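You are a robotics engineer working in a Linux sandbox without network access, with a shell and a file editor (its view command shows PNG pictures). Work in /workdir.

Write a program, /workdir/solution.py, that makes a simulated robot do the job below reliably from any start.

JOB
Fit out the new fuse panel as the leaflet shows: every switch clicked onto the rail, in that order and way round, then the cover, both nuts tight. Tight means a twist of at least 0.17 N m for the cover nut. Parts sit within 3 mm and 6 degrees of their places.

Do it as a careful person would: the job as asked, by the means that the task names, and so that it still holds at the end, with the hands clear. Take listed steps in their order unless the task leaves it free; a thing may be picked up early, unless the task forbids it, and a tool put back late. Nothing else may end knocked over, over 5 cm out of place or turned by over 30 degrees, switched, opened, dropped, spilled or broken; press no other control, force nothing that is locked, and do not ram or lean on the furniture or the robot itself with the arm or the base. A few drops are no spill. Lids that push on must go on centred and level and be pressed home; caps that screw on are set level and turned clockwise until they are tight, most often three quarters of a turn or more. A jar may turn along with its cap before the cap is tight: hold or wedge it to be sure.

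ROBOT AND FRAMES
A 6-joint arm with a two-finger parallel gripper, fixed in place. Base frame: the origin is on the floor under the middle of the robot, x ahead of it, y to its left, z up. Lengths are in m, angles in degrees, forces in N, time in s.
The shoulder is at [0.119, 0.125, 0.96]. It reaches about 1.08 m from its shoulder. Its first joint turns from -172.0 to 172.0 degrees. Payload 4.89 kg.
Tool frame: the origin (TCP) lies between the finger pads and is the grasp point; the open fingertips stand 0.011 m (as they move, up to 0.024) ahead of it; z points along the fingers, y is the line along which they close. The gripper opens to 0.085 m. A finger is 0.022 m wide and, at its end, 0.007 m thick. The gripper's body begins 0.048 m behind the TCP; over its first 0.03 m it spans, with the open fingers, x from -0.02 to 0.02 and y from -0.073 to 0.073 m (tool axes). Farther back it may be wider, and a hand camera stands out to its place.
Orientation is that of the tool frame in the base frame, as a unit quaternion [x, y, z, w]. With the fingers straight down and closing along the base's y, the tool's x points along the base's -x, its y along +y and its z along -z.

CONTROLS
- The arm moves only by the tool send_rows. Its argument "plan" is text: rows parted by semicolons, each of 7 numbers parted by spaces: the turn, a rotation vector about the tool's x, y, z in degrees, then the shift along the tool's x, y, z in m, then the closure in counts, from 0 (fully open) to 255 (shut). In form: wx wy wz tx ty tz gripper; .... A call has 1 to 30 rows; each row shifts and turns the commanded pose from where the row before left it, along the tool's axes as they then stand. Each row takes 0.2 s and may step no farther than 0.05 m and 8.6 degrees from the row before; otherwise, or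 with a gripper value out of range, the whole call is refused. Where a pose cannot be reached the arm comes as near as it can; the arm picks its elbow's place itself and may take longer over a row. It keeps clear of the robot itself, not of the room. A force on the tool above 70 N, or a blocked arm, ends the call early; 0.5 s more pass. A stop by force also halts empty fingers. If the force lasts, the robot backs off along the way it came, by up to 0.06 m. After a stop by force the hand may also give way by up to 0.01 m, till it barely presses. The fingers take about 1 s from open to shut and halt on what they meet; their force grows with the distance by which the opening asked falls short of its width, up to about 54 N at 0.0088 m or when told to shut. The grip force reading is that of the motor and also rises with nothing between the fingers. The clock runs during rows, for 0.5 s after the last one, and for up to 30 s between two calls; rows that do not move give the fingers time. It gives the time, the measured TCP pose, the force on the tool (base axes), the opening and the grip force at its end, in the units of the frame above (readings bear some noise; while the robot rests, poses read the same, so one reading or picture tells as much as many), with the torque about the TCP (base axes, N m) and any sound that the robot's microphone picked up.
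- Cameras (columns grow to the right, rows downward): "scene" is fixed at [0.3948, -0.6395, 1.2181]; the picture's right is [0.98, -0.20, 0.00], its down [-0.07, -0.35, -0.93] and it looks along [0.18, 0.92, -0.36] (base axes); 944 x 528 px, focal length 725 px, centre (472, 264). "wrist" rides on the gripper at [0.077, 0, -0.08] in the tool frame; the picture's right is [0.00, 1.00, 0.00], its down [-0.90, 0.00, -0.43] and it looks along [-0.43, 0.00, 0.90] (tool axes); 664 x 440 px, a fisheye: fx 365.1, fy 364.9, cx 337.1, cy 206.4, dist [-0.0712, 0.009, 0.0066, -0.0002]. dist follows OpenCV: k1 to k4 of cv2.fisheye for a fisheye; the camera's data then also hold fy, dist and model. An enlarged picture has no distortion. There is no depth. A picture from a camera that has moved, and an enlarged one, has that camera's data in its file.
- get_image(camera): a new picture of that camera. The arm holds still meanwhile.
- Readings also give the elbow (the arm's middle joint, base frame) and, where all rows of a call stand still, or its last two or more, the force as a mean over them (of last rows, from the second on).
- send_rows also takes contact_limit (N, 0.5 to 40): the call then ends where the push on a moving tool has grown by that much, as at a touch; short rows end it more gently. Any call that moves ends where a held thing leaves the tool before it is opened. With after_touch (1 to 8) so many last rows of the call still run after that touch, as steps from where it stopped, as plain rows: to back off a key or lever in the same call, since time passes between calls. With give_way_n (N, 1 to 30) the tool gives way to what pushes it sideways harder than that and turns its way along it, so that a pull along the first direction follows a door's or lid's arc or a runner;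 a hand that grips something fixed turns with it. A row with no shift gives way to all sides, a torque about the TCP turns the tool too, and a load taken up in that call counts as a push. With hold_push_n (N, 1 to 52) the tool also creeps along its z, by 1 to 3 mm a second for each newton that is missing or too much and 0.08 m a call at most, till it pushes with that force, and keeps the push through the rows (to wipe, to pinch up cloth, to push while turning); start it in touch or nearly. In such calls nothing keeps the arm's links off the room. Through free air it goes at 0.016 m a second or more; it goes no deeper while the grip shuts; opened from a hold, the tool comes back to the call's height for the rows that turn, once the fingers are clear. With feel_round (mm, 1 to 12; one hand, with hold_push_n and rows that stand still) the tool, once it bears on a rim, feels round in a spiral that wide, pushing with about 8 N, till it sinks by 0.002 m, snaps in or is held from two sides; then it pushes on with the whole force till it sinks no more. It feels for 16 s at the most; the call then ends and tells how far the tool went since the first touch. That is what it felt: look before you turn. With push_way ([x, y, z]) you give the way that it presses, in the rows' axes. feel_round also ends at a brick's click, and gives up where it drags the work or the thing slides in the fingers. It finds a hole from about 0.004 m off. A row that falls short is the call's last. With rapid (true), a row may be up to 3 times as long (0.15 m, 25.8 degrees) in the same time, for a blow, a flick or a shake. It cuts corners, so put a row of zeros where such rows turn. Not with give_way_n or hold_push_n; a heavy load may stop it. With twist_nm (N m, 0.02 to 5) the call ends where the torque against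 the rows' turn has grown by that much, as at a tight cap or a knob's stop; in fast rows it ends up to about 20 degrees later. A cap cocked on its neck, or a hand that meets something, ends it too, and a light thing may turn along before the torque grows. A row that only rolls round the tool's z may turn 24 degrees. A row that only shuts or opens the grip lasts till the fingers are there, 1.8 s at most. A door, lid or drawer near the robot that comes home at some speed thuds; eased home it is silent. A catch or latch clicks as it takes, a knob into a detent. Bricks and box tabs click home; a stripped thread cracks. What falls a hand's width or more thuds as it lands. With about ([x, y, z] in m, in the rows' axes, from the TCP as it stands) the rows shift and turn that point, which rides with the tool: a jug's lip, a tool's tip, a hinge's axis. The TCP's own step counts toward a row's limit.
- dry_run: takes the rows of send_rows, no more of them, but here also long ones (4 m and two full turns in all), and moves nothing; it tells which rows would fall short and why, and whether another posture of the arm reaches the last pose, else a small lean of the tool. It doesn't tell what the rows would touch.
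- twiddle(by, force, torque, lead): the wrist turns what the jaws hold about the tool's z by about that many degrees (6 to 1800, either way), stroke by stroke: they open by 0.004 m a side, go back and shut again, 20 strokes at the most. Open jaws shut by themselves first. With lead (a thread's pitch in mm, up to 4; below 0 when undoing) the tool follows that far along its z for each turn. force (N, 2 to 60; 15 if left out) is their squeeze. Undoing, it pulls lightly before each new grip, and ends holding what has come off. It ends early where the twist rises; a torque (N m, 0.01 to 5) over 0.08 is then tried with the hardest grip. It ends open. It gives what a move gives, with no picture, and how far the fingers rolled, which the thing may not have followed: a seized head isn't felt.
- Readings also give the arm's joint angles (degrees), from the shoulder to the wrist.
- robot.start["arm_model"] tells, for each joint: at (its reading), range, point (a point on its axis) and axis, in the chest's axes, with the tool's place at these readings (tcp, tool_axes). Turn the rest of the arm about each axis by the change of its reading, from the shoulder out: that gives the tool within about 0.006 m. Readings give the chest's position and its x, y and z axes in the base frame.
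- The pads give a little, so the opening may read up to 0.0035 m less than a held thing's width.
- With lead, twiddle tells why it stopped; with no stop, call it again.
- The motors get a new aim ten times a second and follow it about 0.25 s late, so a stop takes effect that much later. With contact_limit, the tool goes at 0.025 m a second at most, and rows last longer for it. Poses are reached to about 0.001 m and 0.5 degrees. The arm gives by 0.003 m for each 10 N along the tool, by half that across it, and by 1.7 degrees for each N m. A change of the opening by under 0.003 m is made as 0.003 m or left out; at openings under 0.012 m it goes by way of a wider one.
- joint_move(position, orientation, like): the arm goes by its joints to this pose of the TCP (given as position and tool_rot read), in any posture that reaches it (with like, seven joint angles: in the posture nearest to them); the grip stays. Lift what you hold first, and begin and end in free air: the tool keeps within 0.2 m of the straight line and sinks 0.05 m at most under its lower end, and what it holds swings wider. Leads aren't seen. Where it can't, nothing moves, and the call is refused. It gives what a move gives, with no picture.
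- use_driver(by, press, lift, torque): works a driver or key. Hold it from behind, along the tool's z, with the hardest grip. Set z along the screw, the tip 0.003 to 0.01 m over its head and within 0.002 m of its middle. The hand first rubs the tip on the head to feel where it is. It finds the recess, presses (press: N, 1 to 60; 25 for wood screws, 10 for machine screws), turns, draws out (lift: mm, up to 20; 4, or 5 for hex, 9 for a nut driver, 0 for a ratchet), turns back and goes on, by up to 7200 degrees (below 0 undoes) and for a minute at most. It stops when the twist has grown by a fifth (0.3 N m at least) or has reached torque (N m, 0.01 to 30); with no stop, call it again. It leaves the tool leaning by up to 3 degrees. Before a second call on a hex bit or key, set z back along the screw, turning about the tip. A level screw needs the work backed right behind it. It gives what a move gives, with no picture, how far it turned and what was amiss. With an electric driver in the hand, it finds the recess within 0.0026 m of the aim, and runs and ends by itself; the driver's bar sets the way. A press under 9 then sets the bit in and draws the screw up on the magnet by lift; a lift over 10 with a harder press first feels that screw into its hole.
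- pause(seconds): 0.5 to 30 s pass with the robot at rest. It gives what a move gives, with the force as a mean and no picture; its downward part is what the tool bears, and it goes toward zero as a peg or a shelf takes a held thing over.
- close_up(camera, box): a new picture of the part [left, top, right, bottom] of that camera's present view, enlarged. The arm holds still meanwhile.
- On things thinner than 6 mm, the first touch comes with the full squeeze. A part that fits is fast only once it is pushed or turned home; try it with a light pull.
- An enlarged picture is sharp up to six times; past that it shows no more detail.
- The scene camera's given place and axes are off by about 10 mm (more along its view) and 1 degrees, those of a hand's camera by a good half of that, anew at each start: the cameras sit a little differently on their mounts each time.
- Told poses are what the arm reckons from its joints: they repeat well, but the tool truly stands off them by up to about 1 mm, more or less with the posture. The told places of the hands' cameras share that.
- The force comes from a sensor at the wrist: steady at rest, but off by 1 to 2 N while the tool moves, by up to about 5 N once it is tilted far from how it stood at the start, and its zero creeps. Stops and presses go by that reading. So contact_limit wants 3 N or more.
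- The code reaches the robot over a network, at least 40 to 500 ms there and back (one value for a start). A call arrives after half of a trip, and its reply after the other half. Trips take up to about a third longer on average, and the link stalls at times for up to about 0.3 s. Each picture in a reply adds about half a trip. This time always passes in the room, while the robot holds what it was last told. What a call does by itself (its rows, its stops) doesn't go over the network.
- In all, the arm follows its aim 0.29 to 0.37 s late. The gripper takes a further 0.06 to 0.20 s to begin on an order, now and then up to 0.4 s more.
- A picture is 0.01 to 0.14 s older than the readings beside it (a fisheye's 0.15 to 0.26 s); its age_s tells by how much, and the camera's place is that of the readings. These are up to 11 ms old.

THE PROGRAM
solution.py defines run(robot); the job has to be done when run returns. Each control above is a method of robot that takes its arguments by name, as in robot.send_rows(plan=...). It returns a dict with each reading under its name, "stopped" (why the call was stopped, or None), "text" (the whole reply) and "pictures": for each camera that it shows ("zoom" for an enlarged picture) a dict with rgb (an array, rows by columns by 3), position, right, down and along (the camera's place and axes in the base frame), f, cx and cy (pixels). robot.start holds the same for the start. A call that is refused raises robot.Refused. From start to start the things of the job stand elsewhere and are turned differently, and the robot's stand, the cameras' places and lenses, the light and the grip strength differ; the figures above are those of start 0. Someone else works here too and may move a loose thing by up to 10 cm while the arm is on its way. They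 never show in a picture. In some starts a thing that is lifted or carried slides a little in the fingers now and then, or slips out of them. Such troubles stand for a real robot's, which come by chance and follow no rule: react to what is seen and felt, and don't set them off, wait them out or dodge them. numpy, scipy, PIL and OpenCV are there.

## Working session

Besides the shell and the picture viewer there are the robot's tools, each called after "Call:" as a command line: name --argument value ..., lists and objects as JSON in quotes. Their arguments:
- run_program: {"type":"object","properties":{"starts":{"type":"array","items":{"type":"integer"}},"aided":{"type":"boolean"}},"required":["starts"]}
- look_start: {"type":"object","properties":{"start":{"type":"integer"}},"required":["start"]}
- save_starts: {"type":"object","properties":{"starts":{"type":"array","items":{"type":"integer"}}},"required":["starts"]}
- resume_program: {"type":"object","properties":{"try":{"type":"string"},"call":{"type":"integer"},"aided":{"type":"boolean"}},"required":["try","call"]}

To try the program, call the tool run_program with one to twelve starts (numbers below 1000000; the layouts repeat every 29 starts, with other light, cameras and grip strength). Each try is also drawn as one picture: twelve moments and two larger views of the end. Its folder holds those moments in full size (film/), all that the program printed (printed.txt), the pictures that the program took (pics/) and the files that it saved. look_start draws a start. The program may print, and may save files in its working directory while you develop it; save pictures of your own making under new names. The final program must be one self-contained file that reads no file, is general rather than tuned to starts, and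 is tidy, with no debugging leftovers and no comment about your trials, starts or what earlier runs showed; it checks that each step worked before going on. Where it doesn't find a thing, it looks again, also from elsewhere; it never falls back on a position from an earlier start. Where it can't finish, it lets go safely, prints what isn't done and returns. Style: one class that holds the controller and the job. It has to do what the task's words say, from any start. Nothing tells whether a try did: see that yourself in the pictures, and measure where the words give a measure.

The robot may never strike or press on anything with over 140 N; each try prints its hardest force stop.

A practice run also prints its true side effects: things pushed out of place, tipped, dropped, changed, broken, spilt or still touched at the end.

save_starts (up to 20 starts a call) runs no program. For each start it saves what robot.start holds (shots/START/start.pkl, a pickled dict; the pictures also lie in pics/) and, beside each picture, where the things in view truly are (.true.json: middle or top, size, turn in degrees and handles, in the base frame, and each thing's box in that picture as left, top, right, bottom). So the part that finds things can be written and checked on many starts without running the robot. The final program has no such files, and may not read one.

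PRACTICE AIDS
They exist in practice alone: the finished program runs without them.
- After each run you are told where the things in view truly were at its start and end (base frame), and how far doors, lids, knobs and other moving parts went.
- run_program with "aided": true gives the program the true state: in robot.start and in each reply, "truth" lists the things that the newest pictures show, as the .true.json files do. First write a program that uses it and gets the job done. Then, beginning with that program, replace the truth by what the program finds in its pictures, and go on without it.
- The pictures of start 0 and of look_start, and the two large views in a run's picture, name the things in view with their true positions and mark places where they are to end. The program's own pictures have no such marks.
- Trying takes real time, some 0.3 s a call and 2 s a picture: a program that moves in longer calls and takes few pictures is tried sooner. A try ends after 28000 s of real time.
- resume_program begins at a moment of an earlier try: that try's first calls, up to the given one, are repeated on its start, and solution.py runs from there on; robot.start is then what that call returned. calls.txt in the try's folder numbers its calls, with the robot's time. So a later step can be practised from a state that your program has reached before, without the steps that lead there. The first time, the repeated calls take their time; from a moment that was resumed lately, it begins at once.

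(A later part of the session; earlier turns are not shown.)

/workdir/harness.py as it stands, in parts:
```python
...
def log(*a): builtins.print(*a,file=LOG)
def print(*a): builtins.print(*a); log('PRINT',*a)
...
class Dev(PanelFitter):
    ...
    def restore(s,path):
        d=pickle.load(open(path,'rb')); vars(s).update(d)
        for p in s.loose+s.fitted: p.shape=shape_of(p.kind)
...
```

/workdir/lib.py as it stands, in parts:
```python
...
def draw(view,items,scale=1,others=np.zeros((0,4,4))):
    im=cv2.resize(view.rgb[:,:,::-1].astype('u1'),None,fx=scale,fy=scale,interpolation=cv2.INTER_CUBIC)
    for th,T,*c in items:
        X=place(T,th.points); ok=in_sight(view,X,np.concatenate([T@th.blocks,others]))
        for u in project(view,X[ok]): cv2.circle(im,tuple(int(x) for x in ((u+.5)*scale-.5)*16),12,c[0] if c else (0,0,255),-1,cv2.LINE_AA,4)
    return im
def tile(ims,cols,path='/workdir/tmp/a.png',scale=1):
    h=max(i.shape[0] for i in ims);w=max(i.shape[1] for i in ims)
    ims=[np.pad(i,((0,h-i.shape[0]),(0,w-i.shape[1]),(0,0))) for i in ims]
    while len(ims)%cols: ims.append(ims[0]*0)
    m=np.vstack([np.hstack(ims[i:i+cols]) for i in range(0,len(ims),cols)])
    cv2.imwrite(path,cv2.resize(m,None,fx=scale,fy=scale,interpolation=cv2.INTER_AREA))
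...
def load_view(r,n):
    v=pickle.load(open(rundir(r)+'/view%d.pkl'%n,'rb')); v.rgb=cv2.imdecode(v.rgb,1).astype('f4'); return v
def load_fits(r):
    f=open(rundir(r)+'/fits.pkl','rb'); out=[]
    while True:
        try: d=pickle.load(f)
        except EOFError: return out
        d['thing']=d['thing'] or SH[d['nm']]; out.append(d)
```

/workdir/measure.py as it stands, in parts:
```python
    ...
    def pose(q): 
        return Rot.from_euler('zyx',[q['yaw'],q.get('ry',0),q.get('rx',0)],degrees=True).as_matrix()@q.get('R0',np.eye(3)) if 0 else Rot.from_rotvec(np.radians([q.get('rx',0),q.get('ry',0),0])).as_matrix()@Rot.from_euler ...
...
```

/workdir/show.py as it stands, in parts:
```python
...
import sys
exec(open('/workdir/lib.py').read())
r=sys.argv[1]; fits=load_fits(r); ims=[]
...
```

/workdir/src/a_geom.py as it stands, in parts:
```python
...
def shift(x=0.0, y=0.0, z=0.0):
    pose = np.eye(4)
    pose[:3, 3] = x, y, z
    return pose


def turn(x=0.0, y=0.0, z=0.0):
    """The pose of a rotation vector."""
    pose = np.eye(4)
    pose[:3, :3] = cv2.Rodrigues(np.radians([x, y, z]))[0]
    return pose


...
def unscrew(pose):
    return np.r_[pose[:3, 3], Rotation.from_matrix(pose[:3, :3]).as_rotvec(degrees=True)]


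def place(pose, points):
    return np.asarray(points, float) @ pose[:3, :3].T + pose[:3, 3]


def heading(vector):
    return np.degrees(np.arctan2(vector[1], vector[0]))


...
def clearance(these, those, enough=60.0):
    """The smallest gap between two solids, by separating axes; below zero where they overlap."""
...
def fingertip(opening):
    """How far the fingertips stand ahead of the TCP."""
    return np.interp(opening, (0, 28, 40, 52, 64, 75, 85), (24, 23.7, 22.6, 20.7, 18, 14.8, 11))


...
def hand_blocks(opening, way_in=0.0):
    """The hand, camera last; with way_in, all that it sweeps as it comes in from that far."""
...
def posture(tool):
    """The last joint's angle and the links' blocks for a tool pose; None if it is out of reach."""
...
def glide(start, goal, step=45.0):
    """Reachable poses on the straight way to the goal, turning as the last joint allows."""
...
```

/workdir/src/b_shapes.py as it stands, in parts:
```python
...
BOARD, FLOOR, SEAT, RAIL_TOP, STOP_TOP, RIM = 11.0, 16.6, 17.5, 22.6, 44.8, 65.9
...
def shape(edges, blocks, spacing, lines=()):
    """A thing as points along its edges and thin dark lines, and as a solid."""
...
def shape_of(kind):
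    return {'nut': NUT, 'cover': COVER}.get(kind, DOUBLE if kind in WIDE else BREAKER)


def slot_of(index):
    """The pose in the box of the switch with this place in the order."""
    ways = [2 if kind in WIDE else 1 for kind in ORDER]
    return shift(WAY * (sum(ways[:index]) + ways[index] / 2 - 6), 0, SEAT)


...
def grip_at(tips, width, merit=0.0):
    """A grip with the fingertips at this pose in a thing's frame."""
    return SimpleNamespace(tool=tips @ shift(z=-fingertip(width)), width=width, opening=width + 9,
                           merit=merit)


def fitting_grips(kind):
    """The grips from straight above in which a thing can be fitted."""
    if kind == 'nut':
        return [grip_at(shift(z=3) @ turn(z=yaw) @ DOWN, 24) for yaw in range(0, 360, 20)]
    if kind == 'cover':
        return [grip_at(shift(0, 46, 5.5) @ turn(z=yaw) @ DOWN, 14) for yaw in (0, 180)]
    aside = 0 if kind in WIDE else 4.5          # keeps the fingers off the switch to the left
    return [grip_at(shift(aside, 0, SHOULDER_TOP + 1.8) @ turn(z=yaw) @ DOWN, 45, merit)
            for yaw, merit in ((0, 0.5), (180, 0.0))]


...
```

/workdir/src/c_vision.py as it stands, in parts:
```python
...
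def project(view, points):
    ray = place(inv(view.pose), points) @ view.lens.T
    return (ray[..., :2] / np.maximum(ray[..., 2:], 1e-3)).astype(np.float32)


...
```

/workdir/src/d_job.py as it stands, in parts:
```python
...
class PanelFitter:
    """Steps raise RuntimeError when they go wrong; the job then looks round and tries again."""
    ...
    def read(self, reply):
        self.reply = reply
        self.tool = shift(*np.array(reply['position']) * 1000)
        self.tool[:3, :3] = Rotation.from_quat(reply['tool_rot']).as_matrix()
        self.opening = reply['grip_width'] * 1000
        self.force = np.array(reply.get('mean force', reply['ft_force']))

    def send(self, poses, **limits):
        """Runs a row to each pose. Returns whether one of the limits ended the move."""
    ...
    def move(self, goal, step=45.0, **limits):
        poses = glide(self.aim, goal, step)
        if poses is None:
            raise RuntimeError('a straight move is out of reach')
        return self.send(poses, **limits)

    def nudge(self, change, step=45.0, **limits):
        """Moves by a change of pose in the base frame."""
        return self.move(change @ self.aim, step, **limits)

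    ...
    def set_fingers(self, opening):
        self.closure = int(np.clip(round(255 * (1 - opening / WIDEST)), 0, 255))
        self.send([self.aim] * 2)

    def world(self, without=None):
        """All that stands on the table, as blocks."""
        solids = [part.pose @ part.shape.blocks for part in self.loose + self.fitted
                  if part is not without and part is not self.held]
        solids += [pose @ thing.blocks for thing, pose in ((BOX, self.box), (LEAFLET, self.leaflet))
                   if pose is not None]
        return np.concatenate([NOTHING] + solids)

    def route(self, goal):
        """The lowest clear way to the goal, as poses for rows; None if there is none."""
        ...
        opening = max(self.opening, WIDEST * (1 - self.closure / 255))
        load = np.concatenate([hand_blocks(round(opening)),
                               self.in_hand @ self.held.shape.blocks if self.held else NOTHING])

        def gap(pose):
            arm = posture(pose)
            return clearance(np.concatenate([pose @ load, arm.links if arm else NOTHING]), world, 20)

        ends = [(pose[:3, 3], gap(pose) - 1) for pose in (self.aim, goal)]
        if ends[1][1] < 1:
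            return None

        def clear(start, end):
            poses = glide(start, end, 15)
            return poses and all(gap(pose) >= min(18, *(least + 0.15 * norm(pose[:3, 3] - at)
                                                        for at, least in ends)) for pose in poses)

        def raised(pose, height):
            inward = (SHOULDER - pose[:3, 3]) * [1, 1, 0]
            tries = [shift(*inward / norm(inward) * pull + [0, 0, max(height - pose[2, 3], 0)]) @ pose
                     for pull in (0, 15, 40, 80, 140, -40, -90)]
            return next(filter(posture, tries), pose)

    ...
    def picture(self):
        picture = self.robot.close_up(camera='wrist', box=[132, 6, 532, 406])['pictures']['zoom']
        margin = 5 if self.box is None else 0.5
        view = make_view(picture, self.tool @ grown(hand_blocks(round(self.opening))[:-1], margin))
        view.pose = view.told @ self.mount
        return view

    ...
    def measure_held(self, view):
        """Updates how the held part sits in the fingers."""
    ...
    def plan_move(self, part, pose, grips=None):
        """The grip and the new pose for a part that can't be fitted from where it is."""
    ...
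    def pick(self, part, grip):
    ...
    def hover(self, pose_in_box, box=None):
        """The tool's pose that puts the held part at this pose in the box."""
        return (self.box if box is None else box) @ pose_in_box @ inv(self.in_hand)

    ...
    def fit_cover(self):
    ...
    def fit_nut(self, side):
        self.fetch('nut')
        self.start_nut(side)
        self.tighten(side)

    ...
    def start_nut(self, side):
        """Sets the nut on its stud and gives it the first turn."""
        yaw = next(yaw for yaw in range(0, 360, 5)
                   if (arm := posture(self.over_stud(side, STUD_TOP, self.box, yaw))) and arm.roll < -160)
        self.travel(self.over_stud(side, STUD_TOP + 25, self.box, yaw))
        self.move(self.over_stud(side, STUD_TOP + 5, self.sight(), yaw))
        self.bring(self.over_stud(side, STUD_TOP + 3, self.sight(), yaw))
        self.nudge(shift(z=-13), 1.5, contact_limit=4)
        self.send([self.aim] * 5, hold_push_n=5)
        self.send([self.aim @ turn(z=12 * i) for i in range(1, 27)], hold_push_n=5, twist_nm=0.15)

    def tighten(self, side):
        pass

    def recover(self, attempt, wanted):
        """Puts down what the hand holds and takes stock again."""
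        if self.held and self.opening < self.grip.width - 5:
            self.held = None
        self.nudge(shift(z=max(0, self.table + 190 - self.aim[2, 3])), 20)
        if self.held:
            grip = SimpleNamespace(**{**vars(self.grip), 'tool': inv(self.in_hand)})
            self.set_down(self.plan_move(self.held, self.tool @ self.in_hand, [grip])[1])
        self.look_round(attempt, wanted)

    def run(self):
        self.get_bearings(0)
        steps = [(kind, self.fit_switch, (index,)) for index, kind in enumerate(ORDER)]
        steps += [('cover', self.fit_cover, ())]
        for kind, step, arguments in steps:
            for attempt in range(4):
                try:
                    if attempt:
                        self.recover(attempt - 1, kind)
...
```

```bash
cd /workdir && sed -n 92,118p runs/021_start3/log.txt | cut -c1-180 | grep -v "fit brk"; grep -n "slide" runs/021_start4/log.txt | awk '{printf "%s\n",$0}' | cut -c1-70 | head -50 | paste - - ; ls runs/021_start30/state*
```

```text
PICK #70 red
  #71 t138 2  [291.  -50.1 101.1] lag [-0.2  0.1 -0. ] [0.09 0.04 0.02] F [ 0.5 -0.2 -1.8] w54.4   
  #72 t145 30  [239.1  -0.5 130.6] lag [-0.4  0.  -0. ] [-0.    0.11 -0.09] F [ 0.3 -0.   0.3] w54.0   
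CONFIRM #72 red
      fit dbl sup 0.64 n 265 [ 1.37  0.56 -0.4   0.   -0.   -0.14]
      fit cov sup 0.99 n 12 [-0.74 -0.    0.    0.   -0.    0.01]
      fit nut sup 0.47 n 65 [ 0.71  0.67 -0.01  0.   -0.    0.  ]
  #74 t146 1  [241.1  -1.1 102.2] lag [ 0.2  0.  -0.4] [-0.    0.11  0.06] F [0.4 0.4 0.2] w54.4   
  #75 t149 4 {'contact_limit': 6} [241.2  -1.   70.4] lag [ 0.3  0.1 -0.2] [-0.    0.11  0.06] F [0.3 0.1 0.8] w54.0   
CONFIRM #75 red
      fit dbl sup 0.72 n 229 [ 0.3  -0.13 -0.48  0.   -0.   -0.21]
      fit nut sup 0.46 n 65 [-1.09 -0.28 -0.11  0.    0.   -0.  ]
  #77 t151 2  [241.2  -1.1  70.8] lag [0.3 0.  0.2] [-0.    0.11  0.06] F [0.3 0.1 0.9] w44.8   
  #78 t153 3  [241.   -0.8  82.5] lag [ 0.1  0.3 -0.1] [-0.    0.11  0.06] F [ 0.2  0.6 -1.8] w44.8   
  #79 t154 1  [241.1  -1.4 110.4] lag [ 0.2 -0.3 -0.2] [-0.    0.11  0.06] F [-0.1 -0.1 -1.1] w44.8   
PRINT red: there is no clear way for the arm
RECOVER #79 0 red
  #80 t156 4  [240.8  -1.4 189.8] lag [-0.1 -0.3 -0.2] [-0.    0.11  0.06] F [-0.2 -0.1 -2.2] w44.8   
PLAN_MOVE #80 red
   plan 0.1s width 45 grip [  -0.07   -0.     70.78    0.42 -179.92    0.13] goal [240.87  -1.44   0.     0.     0.   -44.97]
SET_DOWN #80
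PRINT red: there is no clear way for the arm
23:   slide [-2.04  0.39  1.47  0.19  0.75 -0.78]	27:   slide [-2.   -0.04  1.33  0.21  0.93 -0.79]
55:   slide [-0.03  0.24 -0.24  0.57 -0.84 -0.64]	59:   slide [ 0.31  0.12 -0.28  0.52 -0.5  -0.73]
90:   slide [ 0.05 -0.15  0.74 -0.05 -0.36 -0.2 ]	97:   slide [-0.21 -0.36  0.42 -0.16 -0.25 -0.27]
139:   slide [-2.27 -1.05  0.2  -0.28  0.18 -0.41]	143:   slide [-2.05 -0.97  0.36 -0.21  0.23 -0.47]
175:   slide [-0.84 -0.41 -0.18 -0.14  0.32 -0.27]	182:   slide [-1.26 -0.53  0.29 -0.39  1.23 -0.17]
193:   slide [-1.08 -0.95  0.32 -0.49  1.48 -0.21]	204:   slide [-1.06 -0.97  0.43 -0.52  1.49 -0.2 ]
215:   slide [-1.11 -0.9   0.41 -0.55  1.47 -0.14]	251:   slide [ 0.68  0.02  1.13  0.17 -0.58 -0.05]
258:   slide [ 0.7  -0.62  1.46  0.08 -0.6  -0.21]	295:   slide [-1.62 -0.56  0.51 -0.05  0.16 -0.08]
302:   slide [-0.85 -0.51  0.77 -0.16 -0.52 -0.37]	336:   slide [-0.54 -0.49  0.8  -0.35 -0.28 -0.19]
343:   slide [-0.51 -0.55  0.59 -0.49 -0.54 -0.52]	374:   slide [-0.31 -0.52 -0.41 -0.21  0.01 -0.11]
381:   slide [ 0.01 -0.39 -0.14 -0.31 -0.29 -0.31]	416:   slide [ 0.04 -0.45  0.25  0.13 -0.19  0.07]
423:   slide [ 0.23 -0.33  0.38  0.19 -0.23 -0.12]	458:   slide [-0.04 -0.39 -0.08 -0.1  -0.1   0.07]
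465:   slide [ 0.15 -0.51  0.17 -0.16 -0.34 -0.14]	497:   slide [-0.38 -0.24  0.28 -0.04 -0.28 -0.21]
504:   slide [-0.33 -0.31  0.13 -0.02 -0.7  -0.32]	534:   slide [-0.48 -0.42  1.    0.05 -0.31  0.05]
541:   slide [-0.23 -0.37  0.64  0.02 -0.59 -0.04]	573:   slide [-0.49 -0.01 -0.48  0.77 -0.11 -0.11]
579:   slide [-0.5   0.21  0.13  0.86 -0.07 -0.08]	
runs/021_start30/state_fit_cover_322.pkl
runs/021_start30/state_fit_switch0_34.pkl
runs/021_start30/state_fit_switch1_59.pkl
runs/021_start30/state_fit_switch1_89.pkl
runs/021_start30/state_fit_switch2_133.pkl
runs/021_start30/state_fit_switch3_157.pkl
runs/021_start30/state_fit_switch4_179.pkl
runs/021_start30/state_fit_switch5_204.pkl
runs/021_start30/state_fit_switch6_229.pkl
runs/021_start30/state_fit_switch7_253.pkl
runs/021_start30/state_fit_switch8_277.pkl
runs/021_start30/state_fit_switch9_299.pkl
runs/021_start30/state_recover0black_69.pkl
```

```bash
cd /workdir && cat >> lib.py <<'E'
def offline(path):
    s=PanelFitter.__new__(PanelFitter); vars(s).update(pickle.load(open(path,'rb')))
    for p in s.loose+s.fitted: p.shape=shape_of(p.kind)
    return s
E
cat > tmp/t1.py <<'E'
exec(open('/workdir/lib.py').read())
s=offline('runs/021_start3/state_recover0red_79.pkl')
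a=posture(s.aim); print(a.roll,a.stretch)
goal=s.hover(shift(3,0,LEVER_TOP+10)@slot_of(0)); print(posture(goal) and posture(goal).roll)
print(unscrew(inv(s.box)@s.leaflet)); print(unscrew(s.in_hand))
load=np.concatenate([hand_blocks(45),s.in_hand@s.held.shape.blocks])
for P in (s.aim,goal): print([round(clearance((P@b)[None],s.world()),1) for b in load])
print(s.held is s.loose[[p.kind for p in s.loose].index('red')])
E
python3 tmp/t1.py
```

```text
94.23853215667596 686.7112909705777
72.44216021481033
[ 47.18 178.51  -0.    -0.    -0.    13.55]
[ -0.17   0.1   70.78  -0.42 179.92  -0.13]
[np.float64(57.3), np.float64(54.6), np.float64(51.9), np.float64(54.6), np.float64(32.6), np.float64(27.7), np.float64(40.8), np.float64(53.8), 60.0, 60.0, 60.0, 60.0, np.float64(17.4), np.float64(28.7), np.float64(17.4), np.float64(38.3), 60.0]
[60.0, 60.0, 60.0, 60.0, 60.0, 60.0, 60.0, 60.0, 60.0, 60.0, 60.0, 60.0, np.float64(26.6), np.float64(26.6), np.float64(26.6), 60.0, 60.0]
True
```

```bash
cd /workdir && cat >> tmp/t1.py <<'E'
world=s.world()
for h in (170,200,240,290):
    A=shift(z=s.table+h-s.aim[2,3])@s.aim; B=shift(z=s.table+h-goal[2,3])@goal
    for a,b in ((s.aim,A),(A,B),(B,goal)):
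        ps=glide(a,b,15); print(h,ps and [(round(clearance(p@load,world)),round(clearance(posture(p).links,world))) for p in ps])
E
python3 tmp/t1.py | tail -12 | cut -c1-250
```

```text
170 [(17, 60), (19, 60), (19, 60), (23, 60)]
170 [(33, 60), (33, 60), (27, 60), (16, 60), (16, 60), (16, 60), (16, 60), (16, 60), (16, 60), (18, 60), (33, 60), (33, 60), (33, 60), (33, 60), (33, 60), (33, 60), (33, 60), (33, 60), (33, 60), (33, 60), (33, 60), (27, 60)]
170 [(27, 60)]
200 [(17, 60), (19, 60), (19, 60), (23, 60), (37, 60), (52, 60)]
200 [(47, 60), (46, 60), (46, 60), (46, 60), (46, 60), (46, 60), (46, 60), (46, 60), (46, 60), (46, 60), (46, 60), (47, 60), (60, 60), (60, 60), (60, 60), (60, 60), (60, 60), (60, 60), (60, 60), (56, 60), (46, 60), (46, 60)]
200 [(34, 60), (27, 60)]
240 [(17, 60), (19, 60), (19, 60), (23, 60), (35, 60), (49, 60), (60, 60), (60, 60), (60, 60)]
240 [(60, 60), (60, 60), (60, 60), (60, 60), (60, 60), (60, 60), (60, 60), (60, 60), (60, 60), (60, 60), (60, 60), (60, 60), (60, 60), (60, 60), (60, 60), (60, 60), (60, 60), (60, 60), (60, 60), (60, 60), (60, 60), (60, 60)]
240 [(60, 60), (60, 60), (47, 60), (34, 60), (27, 60)]
290 [(17, 60), (19, 60), (19, 60), (23, 60), (38, 60), (53, 60), (60, 60), (60, 60), (60, 60), (60, 60), (60, 60), (60, 60)]
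290 [(60, 60), (60, 60), (60, 60), (60, 60), (60, 60), (60, 60), (60, 60), (60, 60), (60, 60), (60, 60), (60, 60), (60, 60), (60, 60), (60, 60), (60, 60), (60, 60), (60, 60), (60, 60), (60, 60), (60, 60), (60, 60), (60, 60)]
290 [(60, 60), (60, 60), (60, 60), (60, 60), (60, 60), (50, 60), (36, 60), (27, 60)]
```

```bash
cd /workdir && python3 - <<'E'
p='src/d_job.py'; s=open(p).read()
old=s[s.index("        ends = [(pose[:3, 3], gap"):s.index("        def raised(")]
new='''        ends = [(end, min(gap(end) - 1, 8)) for end in (self.aim, goal)]
        if ends[1][1] < 1:
            return None

        def margin(pose):
            """The gap to keep: a wide one, but for the way straight up from the ends."""
            return min(18, *(least + 0.2 * (norm((pose - end)[:2, 3]) + 60 * norm((pose - end)[:3, :3]))
                             for end, least in ends))

        def clear(start, end):
            poses = glide(start, end, 15)
            return poses and all(gap(pose) >= margin(pose) for pose in poses)

'''
s=s.replace(old,new)
open(p,'w').write(s)
E
cat > solution.py <<'E'
exec(open('/workdir/harness.py').read())
def run(robot):
    d=Dev(robot); d.restore('/workdir/runs/021_start30/state_fit_switch1_59.pkl')
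    part=[p for p in d.loose if p.kind=='black'][0]
    grip,goal=d.plan_move(part,part.pose); d.pick(part,grip)
    try:
        for i in range(6):
            d.send([d.aim]*15); d.measure_held(d.picture())
        poses=d.route(shift(z=35)@goal@inv(d.in_hand))
        for i in range(0,len(poses),6):
            d.send(poses[i:i+6]); d.measure_held(d.picture())
    except RuntimeError as e: print(e)
E
```

```text
(no output)
```

Call:
resume_program --try "021_start30" --call 59

```text
start 30: the program ran to its end; ended at 164 s after 30 calls; force stops 0; side effects: none; picture: runs/022_start30/film.png
truly, at the start (base frame, m): fuse panel cover middle [0.511, 0.256, 0.749], turned -45.0 degrees; main switch middle [0.867, 0.237, 0.779], turned -27.0 degrees; earth trip switch middle [0.591, 0.629, 0.758], turned 66.0 degrees; grey breaker middle [0.319, 0.459, 0.779], turned -33.0 degrees; grey breaker middle [0.829, 0.017, 0.779], turned -70.0 degrees; blue breaker middle [0.713, 0.161, 0.779], turned -78.0 degrees; blue breaker middle [0.383, 0.611, 0.779], turned -56.0 degrees; orange breaker middle [0.781, 0.107, 0.779], turned -33.0 degrees; green breaker middle [0.432, 0.568, 0.779], turned -43.0 degrees; yellow breaker middle [0.478, 0.529, 0.779], turned -46.0 degrees; green breaker middle [0.896, 0.165, 0.779], turned -72.0 degrees; cover nut middle [0.248, 0.494, 0.747], turned 18.0 degrees
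truly, at the end (base frame, m): fuse panel cover middle [0.511, 0.256, 0.749], turned -45.0 degrees; main switch middle [0.586, 0.432, 0.796], turned -45.0 degrees; earth trip switch middle [0.618, 0.648, 0.758], turned -115.0 degrees; grey breaker middle [0.319, 0.459, 0.779], turned -33.0 degrees; grey breaker middle [0.829, 0.017, 0.779], turned -70.0 degrees; blue breaker middle [0.713, 0.161, 0.779], turned -78.0 degrees; blue breaker middle [0.383, 0.611, 0.779], turned -56.0 degrees; orange breaker middle [0.781, 0.107, 0.779], turned -33.0 degrees; green breaker middle [0.432, 0.568, 0.779], turned -43.0 degrees; yellow breaker middle [0.478, 0.529, 0.779], turned -46.0 degrees; green breaker middle [0.896, 0.165, 0.779], turned -72.0 degrees; cover nut middle [0.248, 0.494, 0.747], turned 18.0 degrees; fuse panel leaflet middle [0.932, 0.453, 0.873], turned -54.0 degrees
the black part slipped out of the fingers
```

```bash
cd /workdir && grep -v "fit \|MEASURE" runs/022_start30/log.txt | cut -c1-150
```

```text
PLAN_MOVE #0 black
   plan 1.5s width 45 grip [ 23.81   0.    61.    -0.   -90.    -0.  ] goal [-263.74  133.22   17.93 -119.29  -15.68 -119.29]
PICK #0 black
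  #1 t115 2  [-90.6   0.5 149.2] lag [-0.4 -0.6 -0.5] [ 0.05  0.13 -0.26] F [-0.3 -0.3 -0.4] w54.1   
  #2 t118 12  [-234.3  163.3  100.9] lag [ 0.  -1.  -0.8] [-0.02 -0.11 -0.22] F [-0.1 -0.2 -0.5] w54.1   
CONFIRM #2 black
  #4 t120 1  [-234.3  164.2   73.2] lag [-0.3  0.1 -0.5] [-0.16 -0.2  -0.41] F [-0.1 -0.1 -0.5] w54.1   
  #5 t122 5 {'contact_limit': 6} [-233.9  164.6   41.3] lag [ 0.1  0.5 -0.4] [-0.02 -0.11 -0.41] F [ 0.2 -0.2  0.1] w54.1   
CONFIRM #5 black
  #7 t124 2  [-234.   164.7   41.7] lag [-0.   0.6 -0. ] [-0.02 -0.11 -0.41] F [-0.  -0.2  0.2] w44.8   
  #8 t126 3  [-234.   164.8   53.8] lag [-0.   0.7  0.1] [-0.02 -0.11 -0.41] F [-0.1 -0.2 -2.7] w44.8   
  #9 t127 1  [-233.9  164.    81.2] lag [ 0.1 -0.1 -0.5] [-0.02 -0.11 -0.41] F [-0.1 -0.3 -2.5] w44.8   
  #10 t131 15  [-233.9  164.3   81.7] lag [ 0.1  0.2 -0. ] [-0.02 -0.11 -0.41] F [ 0.1 -0.3 -2.5] w44.8   
   slide [-0.63 -0.52  0.66 -0.39 -0.91 -0.54]
  #12 t135 15  [-233.8  164.2   81.7] lag [ 0.1  0.1 -0. ] [-0.02 -0.11 -0.41] F [ 0.1 -0.4 -2.5] w44.8   
   slide [-0.5  -0.64  0.54 -0.55 -0.96 -0.5 ]
  #14 t139 15  [-233.8  164.2   81.7] lag [ 0.1  0.1 -0. ] [-0.02 -0.11 -0.41] F [ 0.1 -0.4 -2.5] w44.8   
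   slide [-0.5  -0.66  0.64 -0.61 -0.95 -0.5 ]
  #16 t144 15  [-233.9  164.3   81.7] lag [ 0.1  0.2 -0. ] [-0.02 -0.11 -0.41] F [ 0.1 -0.4 -2.5] w44.8   
   slide [-0.59 -0.62  0.64 -0.64 -0.95 -0.5 ]
  #18 t148 15  [-233.8  164.2   81.7] lag [ 0.1  0.1 -0. ] [-0.02 -0.11 -0.41] F [ 0.1 -0.3 -2.4] w44.8   
   slide [-0.51 -0.67  0.64 -0.65 -0.94 -0.52]
  #20 t152 15  [-233.8  164.2   81.7] lag [ 0.1  0.1 -0. ] [-0.02 -0.11 -0.41] F [ 0.1 -0.3 -2.4] w44.8   
   slide [-0.43 -0.72  0.65 -0.66 -0.93 -0.53]
  #22 t155 6  [-229.   161.7   80.9] lag [-0.   0.2 -0.1] [ 0.16 -0.29 -0.28] F [ 0.3 -0.4 -2.5] w44.8   
   slide [-0.52 -0.74  0.85 -0.59 -0.88 -0.51]
  #24 t157 6  [-224.4  158.7   80.2] lag [-0.3 -0.2 -0.1] [-0.01  0.01 -0.31] F [-0.2 -0.4 -2. ] w44.8   
   slide [-1.09 -0.15  0.48 -0.57 -0.83 -0.53]
  #26 t160 6  [-218.9  156.2   79.1] lag [ 0.2 -0.  -0.4] [-0.05 -0.06 -0.24] F [-0.3 -0.3 -2.4] w44.8   
   slide [-1.07 -0.29  0.26 -0.62 -0.97 -0.54]
  #28 t162 6  [-214.1  154.1   79.5] lag [0.1 0.4 0.7] [-0.09  0.13 -0.4 ] F [-0.4 -0.1 -2.3] w44.8   
   slide [-1.05 -0.27  0.77 -0.66 -0.93 -0.52]
  #30 t164 6  [-211.2  151.9   78.6] lag [0. 0. 0.] [ 0. -0.  0.] F [-0.  -0.3 -0.6] w10.9  stopped in row 4: the held thing left the tool; th 
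PRINT the black part slipped out of the fingers
```

```bash
cd /workdir && python3 - <<'E'
p='src/d_job.py'; s=open(p).read()
old=s[s.index("    def tighten(self"):s.index("    def recover")]
new='''    def tighten(self, side):
        """Screws the nut down in short strokes, which keep the fingers off the switch beside it."""
        axis = shift(*self.aim[:2, 3], self.table + RIM + 9 + fingertip(24))
        middle = min((axis @ turn(z=heading(self.box[:3, 0]) + yaw) @ DOWN for yaw in (0, 180)),
                     key=lambda pose: abs(getattr(posture(pose), 'roll', 999)))
        self.held = None
        self.set_fingers(30)
        self.nudge(shift(z=30))
        self.move(shift(z=30) @ middle)
        self.move(middle, 5, contact_limit=6)
        for _ in range(45):
            self.move(middle @ turn(z=-36))
            self.set_fingers(0)
            tight = self.send([middle @ turn(z=angle) for angle in range(-27, 37, 9)], twist_nm=0.25)
            log('      M',self.reply['moment'])
            self.set_fingers(30)
            if tight:
                break
        self.nudge(shift(z=60))

'''
s=s.replace(old,new)
s=s.replace("""        self.send([self.aim @ turn(z=12 * i) for i in range(1, 27)], hold_push_n=5, twist_nm=0.15)
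""","""        for _ in range(13):
            self.send([self.aim @ turn(z=12 * i) for i in range(1, 3)], hold_push_n=5, twist_nm=0.15)
            log('      M',self.reply['moment'],posture(self.tool).roll,heading((inv(self.box)@self.tool)[:3,1]))
""")
open(p,'w').write(s)
p='src/b_shapes.py'; s=open(p).read()
s=s.replace("grip_at(shift(z=3) @ turn(z=yaw) @ DOWN, 24)","grip_at(shift(z=6) @ turn(z=yaw) @ DOWN, 24)")
open(p,'w').write(s)
E
ls runs/021_start4/state_fit_cover*
cat > solution.py <<'E'
exec(open('/workdir/harness.py').read())
def run(robot):
    d=Dev(robot); d.restore(glob.glob('/workdir/runs/021_start4/state_fit_cover*')[0])
    try:
        d.fit_cover(); d.fit_nut(-1)
    except RuntimeError as e: print(e)
E
```

```text
runs/021_start4/state_fit_cover_348.pkl
```

Call:
resume_program --try "021_start4" --call 348

```text
start 4: the program ran to its end; ended at 622 s after 59 calls; force stops 0; side effects: none; picture: runs/023_start4/film.png
truly, at the start (base frame, m): fuse panel cover middle [0.495, 0.192, 0.749], turned -42.0 degrees; main switch middle [1.027, 0.092, 0.758], turned 98.0 degrees; earth trip switch middle [0.446, 0.529, 0.758], turned 25.0 degrees; grey breaker middle [0.334, 0.47, 0.779], turned -74.0 degrees; grey breaker middle [0.846, 0.029, 0.779], turned -71.0 degrees; blue breaker middle [0.646, 0.043, 0.779], turned -44.0 degrees; blue breaker middle [0.332, 0.604, 0.779], turned -22.0 degrees; orange breaker middle [0.735, 0.069, 0.779], turned -53.0 degrees; green breaker middle [0.381, 0.371, 0.779], turned -29.0 degrees; yellow breaker middle [0.251, 0.491, 0.779], turned -56.0 degrees; green breaker middle [0.816, 0.215, 0.779], turned -63.0 degrees; cover nut middle [0.291, 0.331, 0.747], turned -140.0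 degrees; cover nut middle [0.645, -0.042, 0.747], turned 74.0 degrees
truly, at the end (base frame, m): fuse panel cover middle [0.615, 0.332, 0.815], turned -45.0 degrees; main switch middle [0.551, 0.397, 0.796], turned -45.0 degrees; earth trip switch middle [0.577, 0.371, 0.796], turned -45.0 degrees; grey breaker middle [0.609, 0.339, 0.796], turned -45.0 degrees; grey breaker middle [0.596, 0.352, 0.796], turned -45.0 degrees; blue breaker middle [0.622, 0.326, 0.796], turned -45.0 degrees; blue breaker middle [0.634, 0.313, 0.796], turned -45.0 degrees; orange breaker middle [0.647, 0.3, 0.796], turned -45.0 degrees; green breaker middle [0.66, 0.287, 0.796], turned -45.0 degrees; yellow breaker middle [0.673, 0.274, 0.796], turned -45.0 degrees; green breaker middle [0.686, 0.262, 0.796], turned -45.0 degrees; cover nut middle [0.529, 0.423, 0.821], turned 43.0 degrees; cover nut middle [0.645, -0.042, 0.747], turned 74.0 degrees; fuse panel leaflet middle [0.839, 0.441, 0.873], turned -50.0 degrees
```

```bash
cd /workdir && grep -v "fit brk\|MEASURE" runs/023_start4/log.txt | cut -c1-170 | head -100; tail -14 runs/023_start4/log.txt | cut -c1-170
```

```text
FIT_COVER #0
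PICK #0 cover
  #1 t536 2  [103.8  -0.7 149.3] lag [-1.3 -0.2 -0.2] [ 0.11 -0.27 -0.06] F [-0.   0.2  1.2] w23.2   
  #2 t538 9  [  10.5 -138.6   88.6] lag [-0.8  0.1 -0.8] [-0.    0.   -0.09] F [-0.2  0.   0.8] w23.2   
CONFIRM #2 cover
      fit cov sup 0.83 n 240 [ 0.1   0.25 -0.1   0.   -0.    0.05]
  #4 t540 1  [  10.3 -138.6   61.2] lag [-1.  -0.2 -0.2] [-0.1  -0.05 -0.14] F [-0.5 -0.1  0.6] w23.2   
  #5 t542 5 {'contact_limit': 6} [  10.9 -137.8   29. ] lag [-0.4  0.6 -0.4] [-0.1  -0.05 -0.14] F [-0.6  0.4  1.2] w23.2   
CONFIRM #5 cover
      fit cov sup 0.81 n 99 [-0.   -0.24  0.14 -0.    0.   -0.09]
  #7 t544 2  [  10.9 -137.8   29.2] lag [-0.4  0.6 -0.2] [-0.    0.   -0.14] F [-0.7  0.2  1.6] w16.0   
  #8 t545 3  [  10.8 -137.8   41.3] lag [-0.5  0.6 -0.1] [-0.    0.   -0.14] F [-0.1  0.8 -0.4] w16.0   
  #9 t546 1  [  11.2 -138.8   68.8] lag [-0.1 -0.4 -0.6] [-0.    0.   -0.14] F [-1.1 -0.1 -1.3] w16.0   
  #10 t550 13  [ -1.3  46.1 140.7] lag [-0.9  0.1 -0. ] [-0.06 -0.15  0.  ] F [-0.5  1.2 -0.8] w16.0   
SIGHT #10
      fit cov sup 0.86 n 101 [ 0.05 -0.26  0.49 -0.74  0.04  0.07]
   slide [-0.43  0.11 -0.08  0.74  0.04 -0.13]
      fit box sup 0.64 n 484 [-0.2   0.23  0.7  -0.13  0.06 -0.05]
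  #12 t551 1  [ -0.9  46.2 130.2] lag [-0.4 -0.2  0.8] [ 0.09 -0.22  0.12] F [-0.4  0.4 -0.4] w16.0   
SIGHT #12
      fit cov sup 0.87 n 102 [ 0.01  0.23 -0.61 -0.11 -0.04 -0.  ]
   slide [-0.42  0.39  0.62  0.84 -0.   -0.12]
      fit box sup 0.66 n 467 [ 0.04  0.43  0.31 -0.11  0.1  -0.03]
  #14 t552 1  [ -0.9  46.3 119.9] lag [-0.7  0.1  0.7] [-0.14 -0.35  0.11] F [-0.4  0.3  0.1] w16.0   
  #15 t554 1  [ -0.4  45.6 119.3] lag [-0.7 -0.5  0.5] [ 0.26 -0.24  0.17] F [-0.6  0.2 -0.1] w16.0   
  #16 t554 1  [  0.5  46.6 119. ] lag [0.1 0.1 0.2] [-0.09 -0.12  0.24] F [-0.8 -0.3  0.4] w16.0   
  #17 t556 1  [ -0.4  45.8 119. ] lag [-0.5 -0.5  0.1] [-0.21 -0.05  0.3 ] F [-0.6  0.4  0.2] w16.0   
  #18 t559 13 {'contact_limit': 6} [-0.  46.2 95.8] lag [-0.  -0.1  2. ] [-0.49 -0.29  0.3 ] F [-1.3 -0.1  3.2] w16.0   
LET_GO #18
  #19 t560 2  [-0.4 47.8 94.9] lag [-0.5  1.5  1.1] [-0.    0.04  0.3 ] F [0.3 2.  1.1] w22.7   
  #20 t562 4  [ -0.3  45.6 154.8] lag [-0.6  0.1  1. ] [-0.11 -0.01  0.3 ] F [-0.8  0.6  0.8] w23.2   
FIT_NUT #20 -1
PICK #20 nut
  #21 t563 2  [ -0.3  45.6 154.8] lag [-0.6  0.1  1. ] [-0.11 -0.01  0.3 ] F [-0.9  0.6  0.6] w33.3   
  #22 t567 13  [-226.7 -231.1   89.4] lag [ 0.3 -0.3 -0.4] [ 0.19 -0.17 -0.05] F [-0.5  0.1  1. ] w33.3   
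CONFIRM #22 nut
      fit nut sup 0.56 n 67 [-1.25  0.56 -0.04  0.    0.   -0.  ]
  #24 t568 1  [-228.2 -230.6   61.6] lag [ 0.  -0.4 -0.2] [ 0.09 -0.21 -0.05] F [-0.5  0.6  0.7] w33.3   
  #25 t570 5 {'contact_limit': 6} [-228.1 -230.5   29.8] lag [ 0.2 -0.2  0. ] [ 0.09 -0.21 -0.05] F [-1.   0.7  1.6] w33.3   
CONFIRM #25 nut
      fit nut sup 0.57 n 67 [ 0.12  0.06 -0.07 -0.    0.    0.  ]
  #27 t572 2  [-228.  -230.4   30. ] lag [ 0.3 -0.2  0.2] [ 0.09 -0.21 -0.05] F [-0.6 -0.2  1.9] w24.0   
  #28 t574 3  [-228.4 -230.5   42.1] lag [-0.1 -0.2  0.3] [ 0.19 -0.17 -0.05] F [ 0.1 -0.4 -0.1] w24.0   
  #29 t574 1  [-228.3 -230.6   69.6] lag [-0.  -0.3 -0.2] [ 0.09 -0.21 -0.05] F [-0.5 -0.6  0.4] w24.0   
  #31 t584 37  [-135.7   -0.5  136.8] lag [-0.6 -0.3 -1.2] [ 0.02 -0.16 -0.31] F [-0.8  0.3  0.8] w24.0   
SIGHT #31
      fit nut sup 0.48 n 63 [ 0.37 -0.4   0.15 -0.02 -0.04 -0.  ]
      fit nut sup 0.75 n 63 [ 8.3  -0.45 -8.28  0.28 -1.75 -0.01]
   slide [-7.22 -0.6   8.54 -0.19 -1.54 -0.04]
      fit box sup 0.70 n 455 [ 0.12  0.43  0.49  0.23 -0.07 -0.03]
  #33 t585 1  [-130.4    7.1  126.3] lag [ 0.1  0.2 -0.3] [ 0.02 -0.16 -0.28] F [-0.4  0.   0.8] w24.0   
SIGHT #33
      fit nut sup 0.73 n 64 [ 0.17  0.38  0.02  0.15  0.04 -0.  ]
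   slide [-7.42 -0.3   8.52 -0.34 -1.5  -0.04]
      fit box sup 0.64 n 435 [ 0.17  0.02  0.46  0.21 -0.07 -0.04]
  #35 t586 1  [-130.7    6.8  124.3] lag [ 0.  -0.  -0.3] [-0.07 -0.09 -0.27] F [-0.7 -0.7  0.4] w24.0   
  #36 t589 9 {'contact_limit': 4} [-130.6    7.1  113.9] lag [0.2 0.2 0. ] [ 0.02 -0.16 -0.27] F [-0.  -0.1  1.1] w24.0  stopped in row 9: the force on the tool changed b
  #37 t591 5 {'hold_push_n': 5} [-130.6    7.1  113.9] lag [0.2 0.2 0. ] [-0.07 -0.09 -0.27] F [-0.2 -0.7  4.4] w24.0   
  #38 t592 2 {'hold_push_n': 5, 'twist_nm': 0.15} [-130.1    7.3  113.9] lag [0.7 0.5 0. ] [-0.09 -0.07 -0.04] F [0.3 0.3 5.5] w24.0   
      M [-0.13, 0.1, 0.03] -140.48604277345342 -54.08019848133977
  #39 t594 2 {'hold_push_n': 5, 'twist_nm': 0.15} [-130.3    6.9  113.9] lag [0.4 0.1 0. ] [-0.05 -0.16  0.03] F [ 0.1 -0.1  6.1] w24.0   
      M [-0.11, -0.02, 0.02] -116.51738971996798 -78.01169285151765
  #40 t595 2 {'hold_push_n': 5, 'twist_nm': 0.15} [-130.     6.9  113.8] lag [ 0.7  0.1 -0.1] [-0.22 -0.06 -0.1 ] F [-0.6 -0.6  5.7] w24.0   
      M [-0.12, -0.06, 0.02] -92.42259580844495 -102.14877732954767
  #41 t596 2 {'hold_push_n': 5, 'twist_nm': 0.15} [-130.4    6.7  113.9] lag [ 0.4 -0.1  0. ] [-0.21 -0.25  0.03] F [-0.3 -1.1  6.4] w24.0   
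      M [-0.19, 0.07, 0.02] -68.46642006003985 -126.01038617700308
  #42 t597 2 {'hold_push_n': 5, 'twist_nm': 0.15} [-130.     7.1  113.9] lag [0.7 0.2 0. ] [-0.11  0.02 -0.09] F [ 0.1 -1.1  6. ] w24.0   
      M [-0.08, -0.07, 0.02] -44.47515689267166 -150.13353094923414
  #43 t598 2 {'hold_push_n': 5, 'twist_nm': 0.15} [-130.4    6.4  114. ] lag [ 0.4 -0.4  0.1] [-0.04 -0.11 -0.05] F [-0.8 -0.7  4.2] w24.0   
      M [-0.13, -0.11, 0.01] -20.460308237441335 -174.0924137370188
  #44 t600 2 {'hold_push_n': 5, 'twist_nm': 0.15} [-130.4    6.7  114. ] lag [ 0.4 -0.1  0.1] [ 0.16  0.04 -0.04] F [ 0.9 -1.1  7.2] w24.0   
      M [0.01, -0.01, 0.02] 3.465215113394648 161.914507523273
  #45 t601 2 {'hold_push_n': 5, 'twist_nm': 0.15} [-130.5    7.1  113.8] lag [ 0.2  0.3 -0.1] [ 0.08 -0.08 -0.23] F [ 0.4 -0.6  4. ] w24.0   
      M [-0.11, 0.0, 0.01] 27.72288911813896 137.73051848604814
  #46 t602 2 {'hold_push_n': 5, 'twist_nm': 0.15} [-130.4    7.1  113.8] lag [ 0.4  0.3 -0.1] [ 0.   -0.   -0.18] F [ 0.4 -0.7  3.6] w24.0   
      M [0.06, -0.02, 0.02] 51.64237395995389 113.77673508628156
  #47 t603 2 {'hold_push_n': 5, 'twist_nm': 0.15} [-130.1    7.2  113.8] lag [ 0.6  0.4 -0.1] [-0.15  0.06 -0.  ] F [-0.3  0.1  3.4] w24.0   
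      M [-0.12, 0.0, 0.02] 75.44043672861417 89.95270732531786
  #48 t604 2 {'hold_push_n': 5, 'twist_nm': 0.15} [-130.2    7.   113.8] lag [ 0.5  0.2 -0.1] [ 0.04 -0.23 -0.2 ] F [0.1 0.2 4. ] w24.0   
      M [-0.07, -0.11, -0.01] 99.72683087930731 65.7574532256652
  #49 t606 2 {'hold_push_n': 5, 'twist_nm': 0.15} [-130.3    6.8  113.9] lag [ 0.4 -0.   0. ] [-0.01 -0.34 -0.05] F [ 0.1 -0.1  4.8] w24.0   
      M [-0.04, 0.0, 0.0] 123.63295096987997 41.90256057285568
  #50 t607 2 {'hold_push_n': 5, 'twist_nm': 0.15} [-130.4    6.9  113.9] lag [0.3 0.1 0. ] [ 0.08 -0.14 -0.2 ] F [-0.1 -0.1  5. ] w24.0   
      M [-0.16, -0.02, 0.02] 147.7112445706529 17.75304880856364
  #51 t608 2  [-130.7    6.6  111.8] lag [ 0.  -0.2 -2.1] [ 0.08 -0.14 -0.2 ] F [-0.5  0.2  1.9] w29.6   
  #52 t609 1  [-130.5    6.3  142. ] lag [ 0.2 -0.5 -1.9] [ 0.17 -0.28 -0.2 ] F [-0.6 -0.3  0.1] w29.6   
  #53 t612 10  [-130.6    6.5  127.2] lag [ 0.2 -0.3 -1.5] [ 0.26 -0.02  0.21] F [-0.8  0.   1.1] w29.6   
  #54 t614 7 {'contact_limit': 6} [-130.6    7.2  115.4] lag [0.2 0.4 0. ] [ 0.36  0.03 -0.05] F [-0.4  0.8  2. ] w29.6  stopped in row 5: the force on the tool changed b
  #55 t616 5  [-131.     6.5   98.5] lag [-0.3 -0.3 -0.2] [ 0.09  0.07 -0.08] F [-2.7 -0.4  2.6] w29.6   
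  #56 t617 2  [-130.6    6.9   98.6] lag [ 0.2  0.1 -0.1] [ 0.09  0.07 -0.19] F [-1.3  0.4  1.4] w25.6   
  #57 t620 8 {'twist_nm': 0.25} [-128.     6.4   98.5] lag [0. 0. 0.] [ 0. -0.  0.] F [-1.2 -0.4  0.9] w25.6  stopped in row 8: the torque grew by the amount as 
      M [-0.01, -0.05, 0.0]
  #58 t621 2  [-128.5    5.9   98. ] lag [-0.5 -0.5 -0.5] [-0.13  0.1  -0.  ] F [-2.3 -1.2  0.9] w30.1   
  #59 t622 2  [-128.2    6.2  158.3] lag [-0.2 -0.2 -0.2] [ 0. -0.  0.] F [-0.2  0.1  1.3] w30.4   
  #49 t606 2 {'hold_push_n': 5, 'twist_nm': 0.15} [-130.3    6.8  113.9] lag [ 0.4 -0.   0. ] [-0.01 -0.34 -0.05] F [ 0.1 -0.1  4.8] w24.0   
      M [-0.04, 0.0, 0.0] 123.63295096987997 41.90256057285568
  #50 t607 2 {'hold_push_n': 5, 'twist_nm': 0.15} [-130.4    6.9  113.9] lag [0.3 0.1 0. ] [ 0.08 -0.14 -0.2 ] F [-0.1 -0.1  5. ] w24.0   
      M [-0.16, -0.02, 0.02] 147.7112445706529 17.75304880856364
  #51 t608 2  [-130.7    6.6  111.8] lag [ 0.  -0.2 -2.1] [ 0.08 -0.14 -0.2 ] F [-0.5  0.2  1.9] w29.6   
  #52 t609 1  [-130.5    6.3  142. ] lag [ 0.2 -0.5 -1.9] [ 0.17 -0.28 -0.2 ] F [-0.6 -0.3  0.1] w29.6   
  #53 t612 10  [-130.6    6.5  127.2] lag [ 0.2 -0.3 -1.5] [ 0.26 -0.02  0.21] F [-0.8  0.   1.1] w29.6   
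  #54 t614 7 {'contact_limit': 6} [-130.6    7.2  115.4] lag [0.2 0.4 0. ] [ 0.36  0.03 -0.05] F [-0.4  0.8  2. ] w29.6  stopped in row 5: the force on the tool changed b
  #55 t616 5  [-131.     6.5   98.5] lag [-0.3 -0.3 -0.2] [ 0.09  0.07 -0.08] F [-2.7 -0.4  2.6] w29.6   
  #56 t617 2  [-130.6    6.9   98.6] lag [ 0.2  0.1 -0.1] [ 0.09  0.07 -0.19] F [-1.3  0.4  1.4] w25.6   
  #57 t620 8 {'twist_nm': 0.25} [-128.     6.4   98.5] lag [0. 0. 0.] [ 0. -0.  0.] F [-1.2 -0.4  0.9] w25.6  stopped in row 8: the torque grew by the amount as 
      M [-0.01, -0.05, 0.0]
  #58 t621 2  [-128.5    5.9   98. ] lag [-0.5 -0.5 -0.5] [-0.13  0.1  -0.  ] F [-2.3 -1.2  0.9] w30.1   
  #59 t622 2  [-128.2    6.2  158.3] lag [-0.2 -0.2 -0.2] [ 0. -0.  0.] F [-0.2  0.1  1.3] w30.4   
```

```bash
cd /workdir && cat > tmp/t1.py <<'E'
exec(open('/workdir/lib.py').read())
fits=load_fits(23); ims=[]
for n,k in ((26,0),(32,0),(32,1)):
    d=[f for f in fits if f['n']==n and f['nm']=='nut'][k]; v=load_view(23,n)
    c=project(v,place(d['pose'],[[0,0,7]]))[0].astype(int)
    im=draw(v,[(NUT,d['r'][0])],3); raw=draw(v,[],3)
    sl=np.s_[max(0,c[1]*3-250):c[1]*3+250,c[0]*3-250:c[0]*3+250]
    ims+=[raw[sl],im[sl]]
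tile([ims[0],ims[2],ims[1],ims[3],ims[5]][:2]+[ims[5]]+[ims[1],ims[3]],3)
E
python3 tmp/t1.py
```

```text
(no output)
```

View /workdir/tmp/a.png

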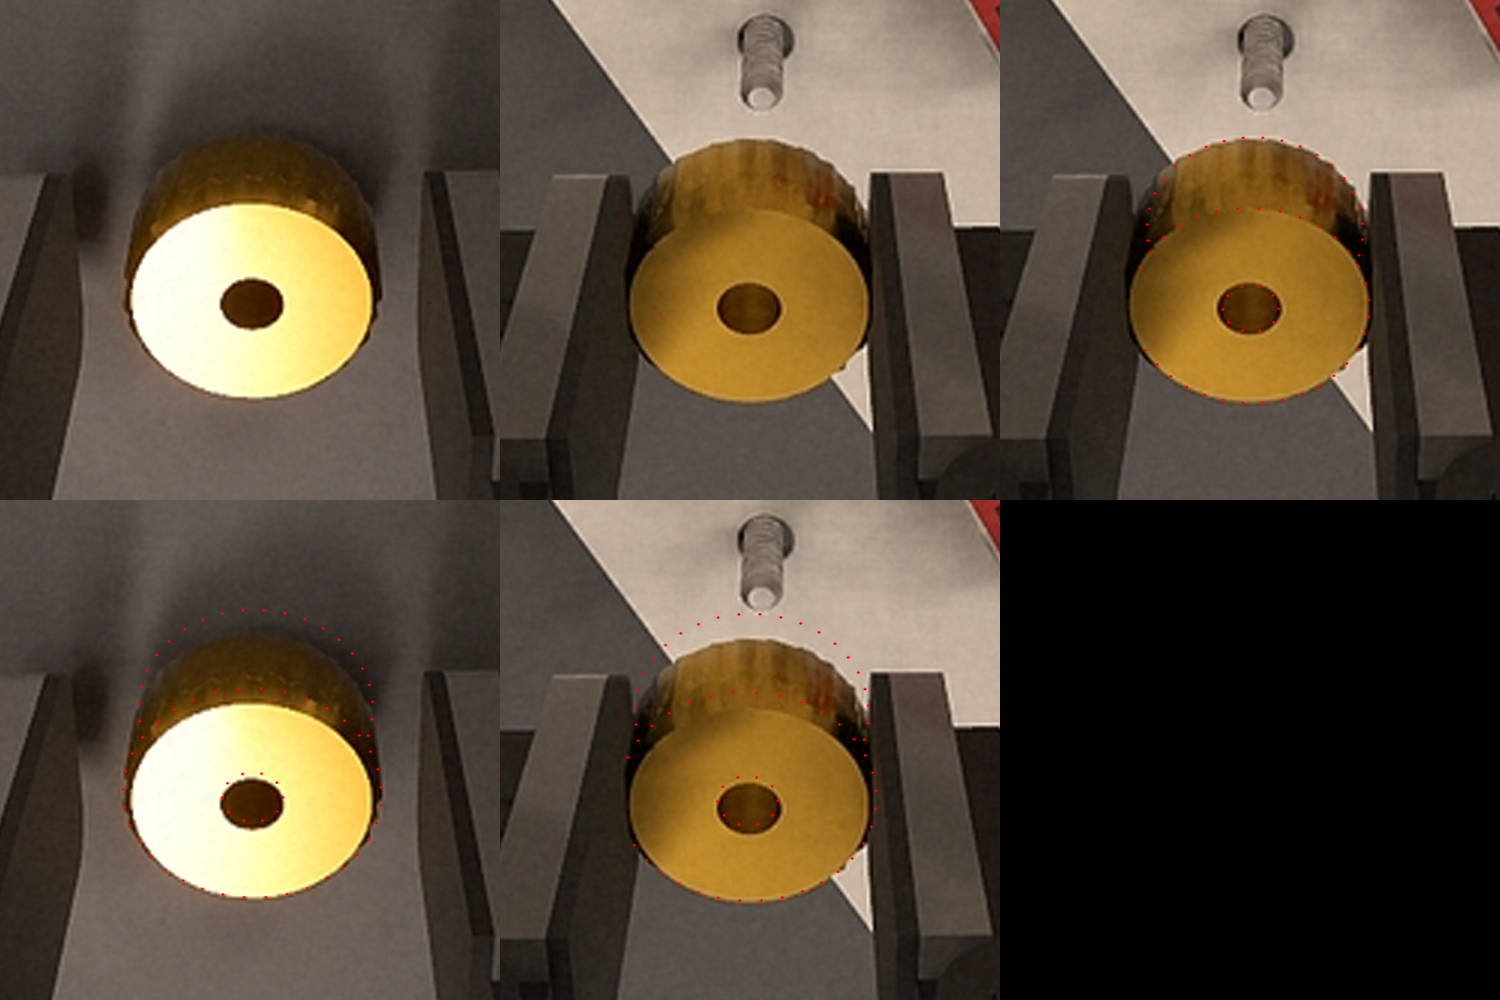

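```bash
cd /workdir && cat > tmp/t1.py <<'E'
exec(open('/workdir/lib.py').read())
from scipy.optimize import minimize
fits=load_fits(23)
V=[load_view(23,n) for n in (23,26)]
P=[f for f in fits if f['n']==26 and f['nm']=='nut'][0]['r'][0]; print(P[:3,3])
s=offline('runs/021_start4/state_fit_cover_348.pkl'); print(s.table)
G=[]
for v in V:
    g=cv2.GaussianBlur(np.log(v.rgb+20),(0,0),.8); G.append(np.sqrt((cv2.Sobel(g,-1,1,0)**2+cv2.Sobel(g,-1,0,1)**2).sum(2)))
def score(x,y,r,z,half):
    t=0
    for v,g in zip(V,G):
        a0=np.radians(heading(v.pose[:3,3]-[x,y,0])); a=a0+np.linspace(-half,half,120)
        u=project(v,np.c_[x+r*np.cos(a),y+r*np.sin(a),np.full(120,s.table+z)][None])
        t+=np.minimum(cv2.remap(g,u,None,cv2.INTER_LINEAR),2).mean()
    return t
def best(f,x0,sp):
    rng=np.random.default_rng(0); R=[minimize(lambda p:-f(p),x0+rng.uniform(-1,1,len(x0))*sp,method='Nelder-Mead',options=dict(initial_simplex=None,xatol=.005)) for _ in range(25)]
    R.sort(key=lambda r:r.fun); return [(r.x.round(2),round(r.fun,2)) for r in R[:3]]
x0,y0=P[:2,3]
b=best(lambda p:score(x0+p[0]-5,y0+p[1]-5,p[2],p[3],np.pi),np.array([5,5,11.2,14.]),np.array([1.5,1.5,.7,1.5])); print('top',b)
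x,y=x0+b[0][0][0]-5,y0+b[0][0][1]-5; print(x,y)
print('hole',best(lambda p:score(x,y,p[0],p[1],np.pi),np.array([2.8,14.]),np.array([.4,1.])))
print('bottom',best(lambda p:score(x,y,p[0],p[1]-5,1.2),np.array([11.6,6.]),np.array([.7,2.])))
E
python3 tmp/t1.py
```

```text
[290.65 330.85 739.96]
740.0361807495145
top [(array([ 5.77,  3.99, 11.25, 13.37]), np.float64(-4.0)), (array([ 4.33,  5.46, 10.93, 16.06]), np.float64(-4.0)), (array([ 5.14,  4.85, 11.18, 14.8 ]), np.float64(-4.0))]
291.42367741602027 329.835114945417
hole [(array([ 2.91, 13.54]), np.float64(-4.0)), (array([ 2.55, 13.03]), np.float64(-4.0)), (array([ 3.28, 13.34]), np.float64(-4.0))]
bottom [(array([11.89,  7.93]), np.float64(-2.33)), (array([11.9 ,  7.94]), np.float64(-2.33)), (array([11.9 ,  7.94]), np.float64(-2.33))]
```

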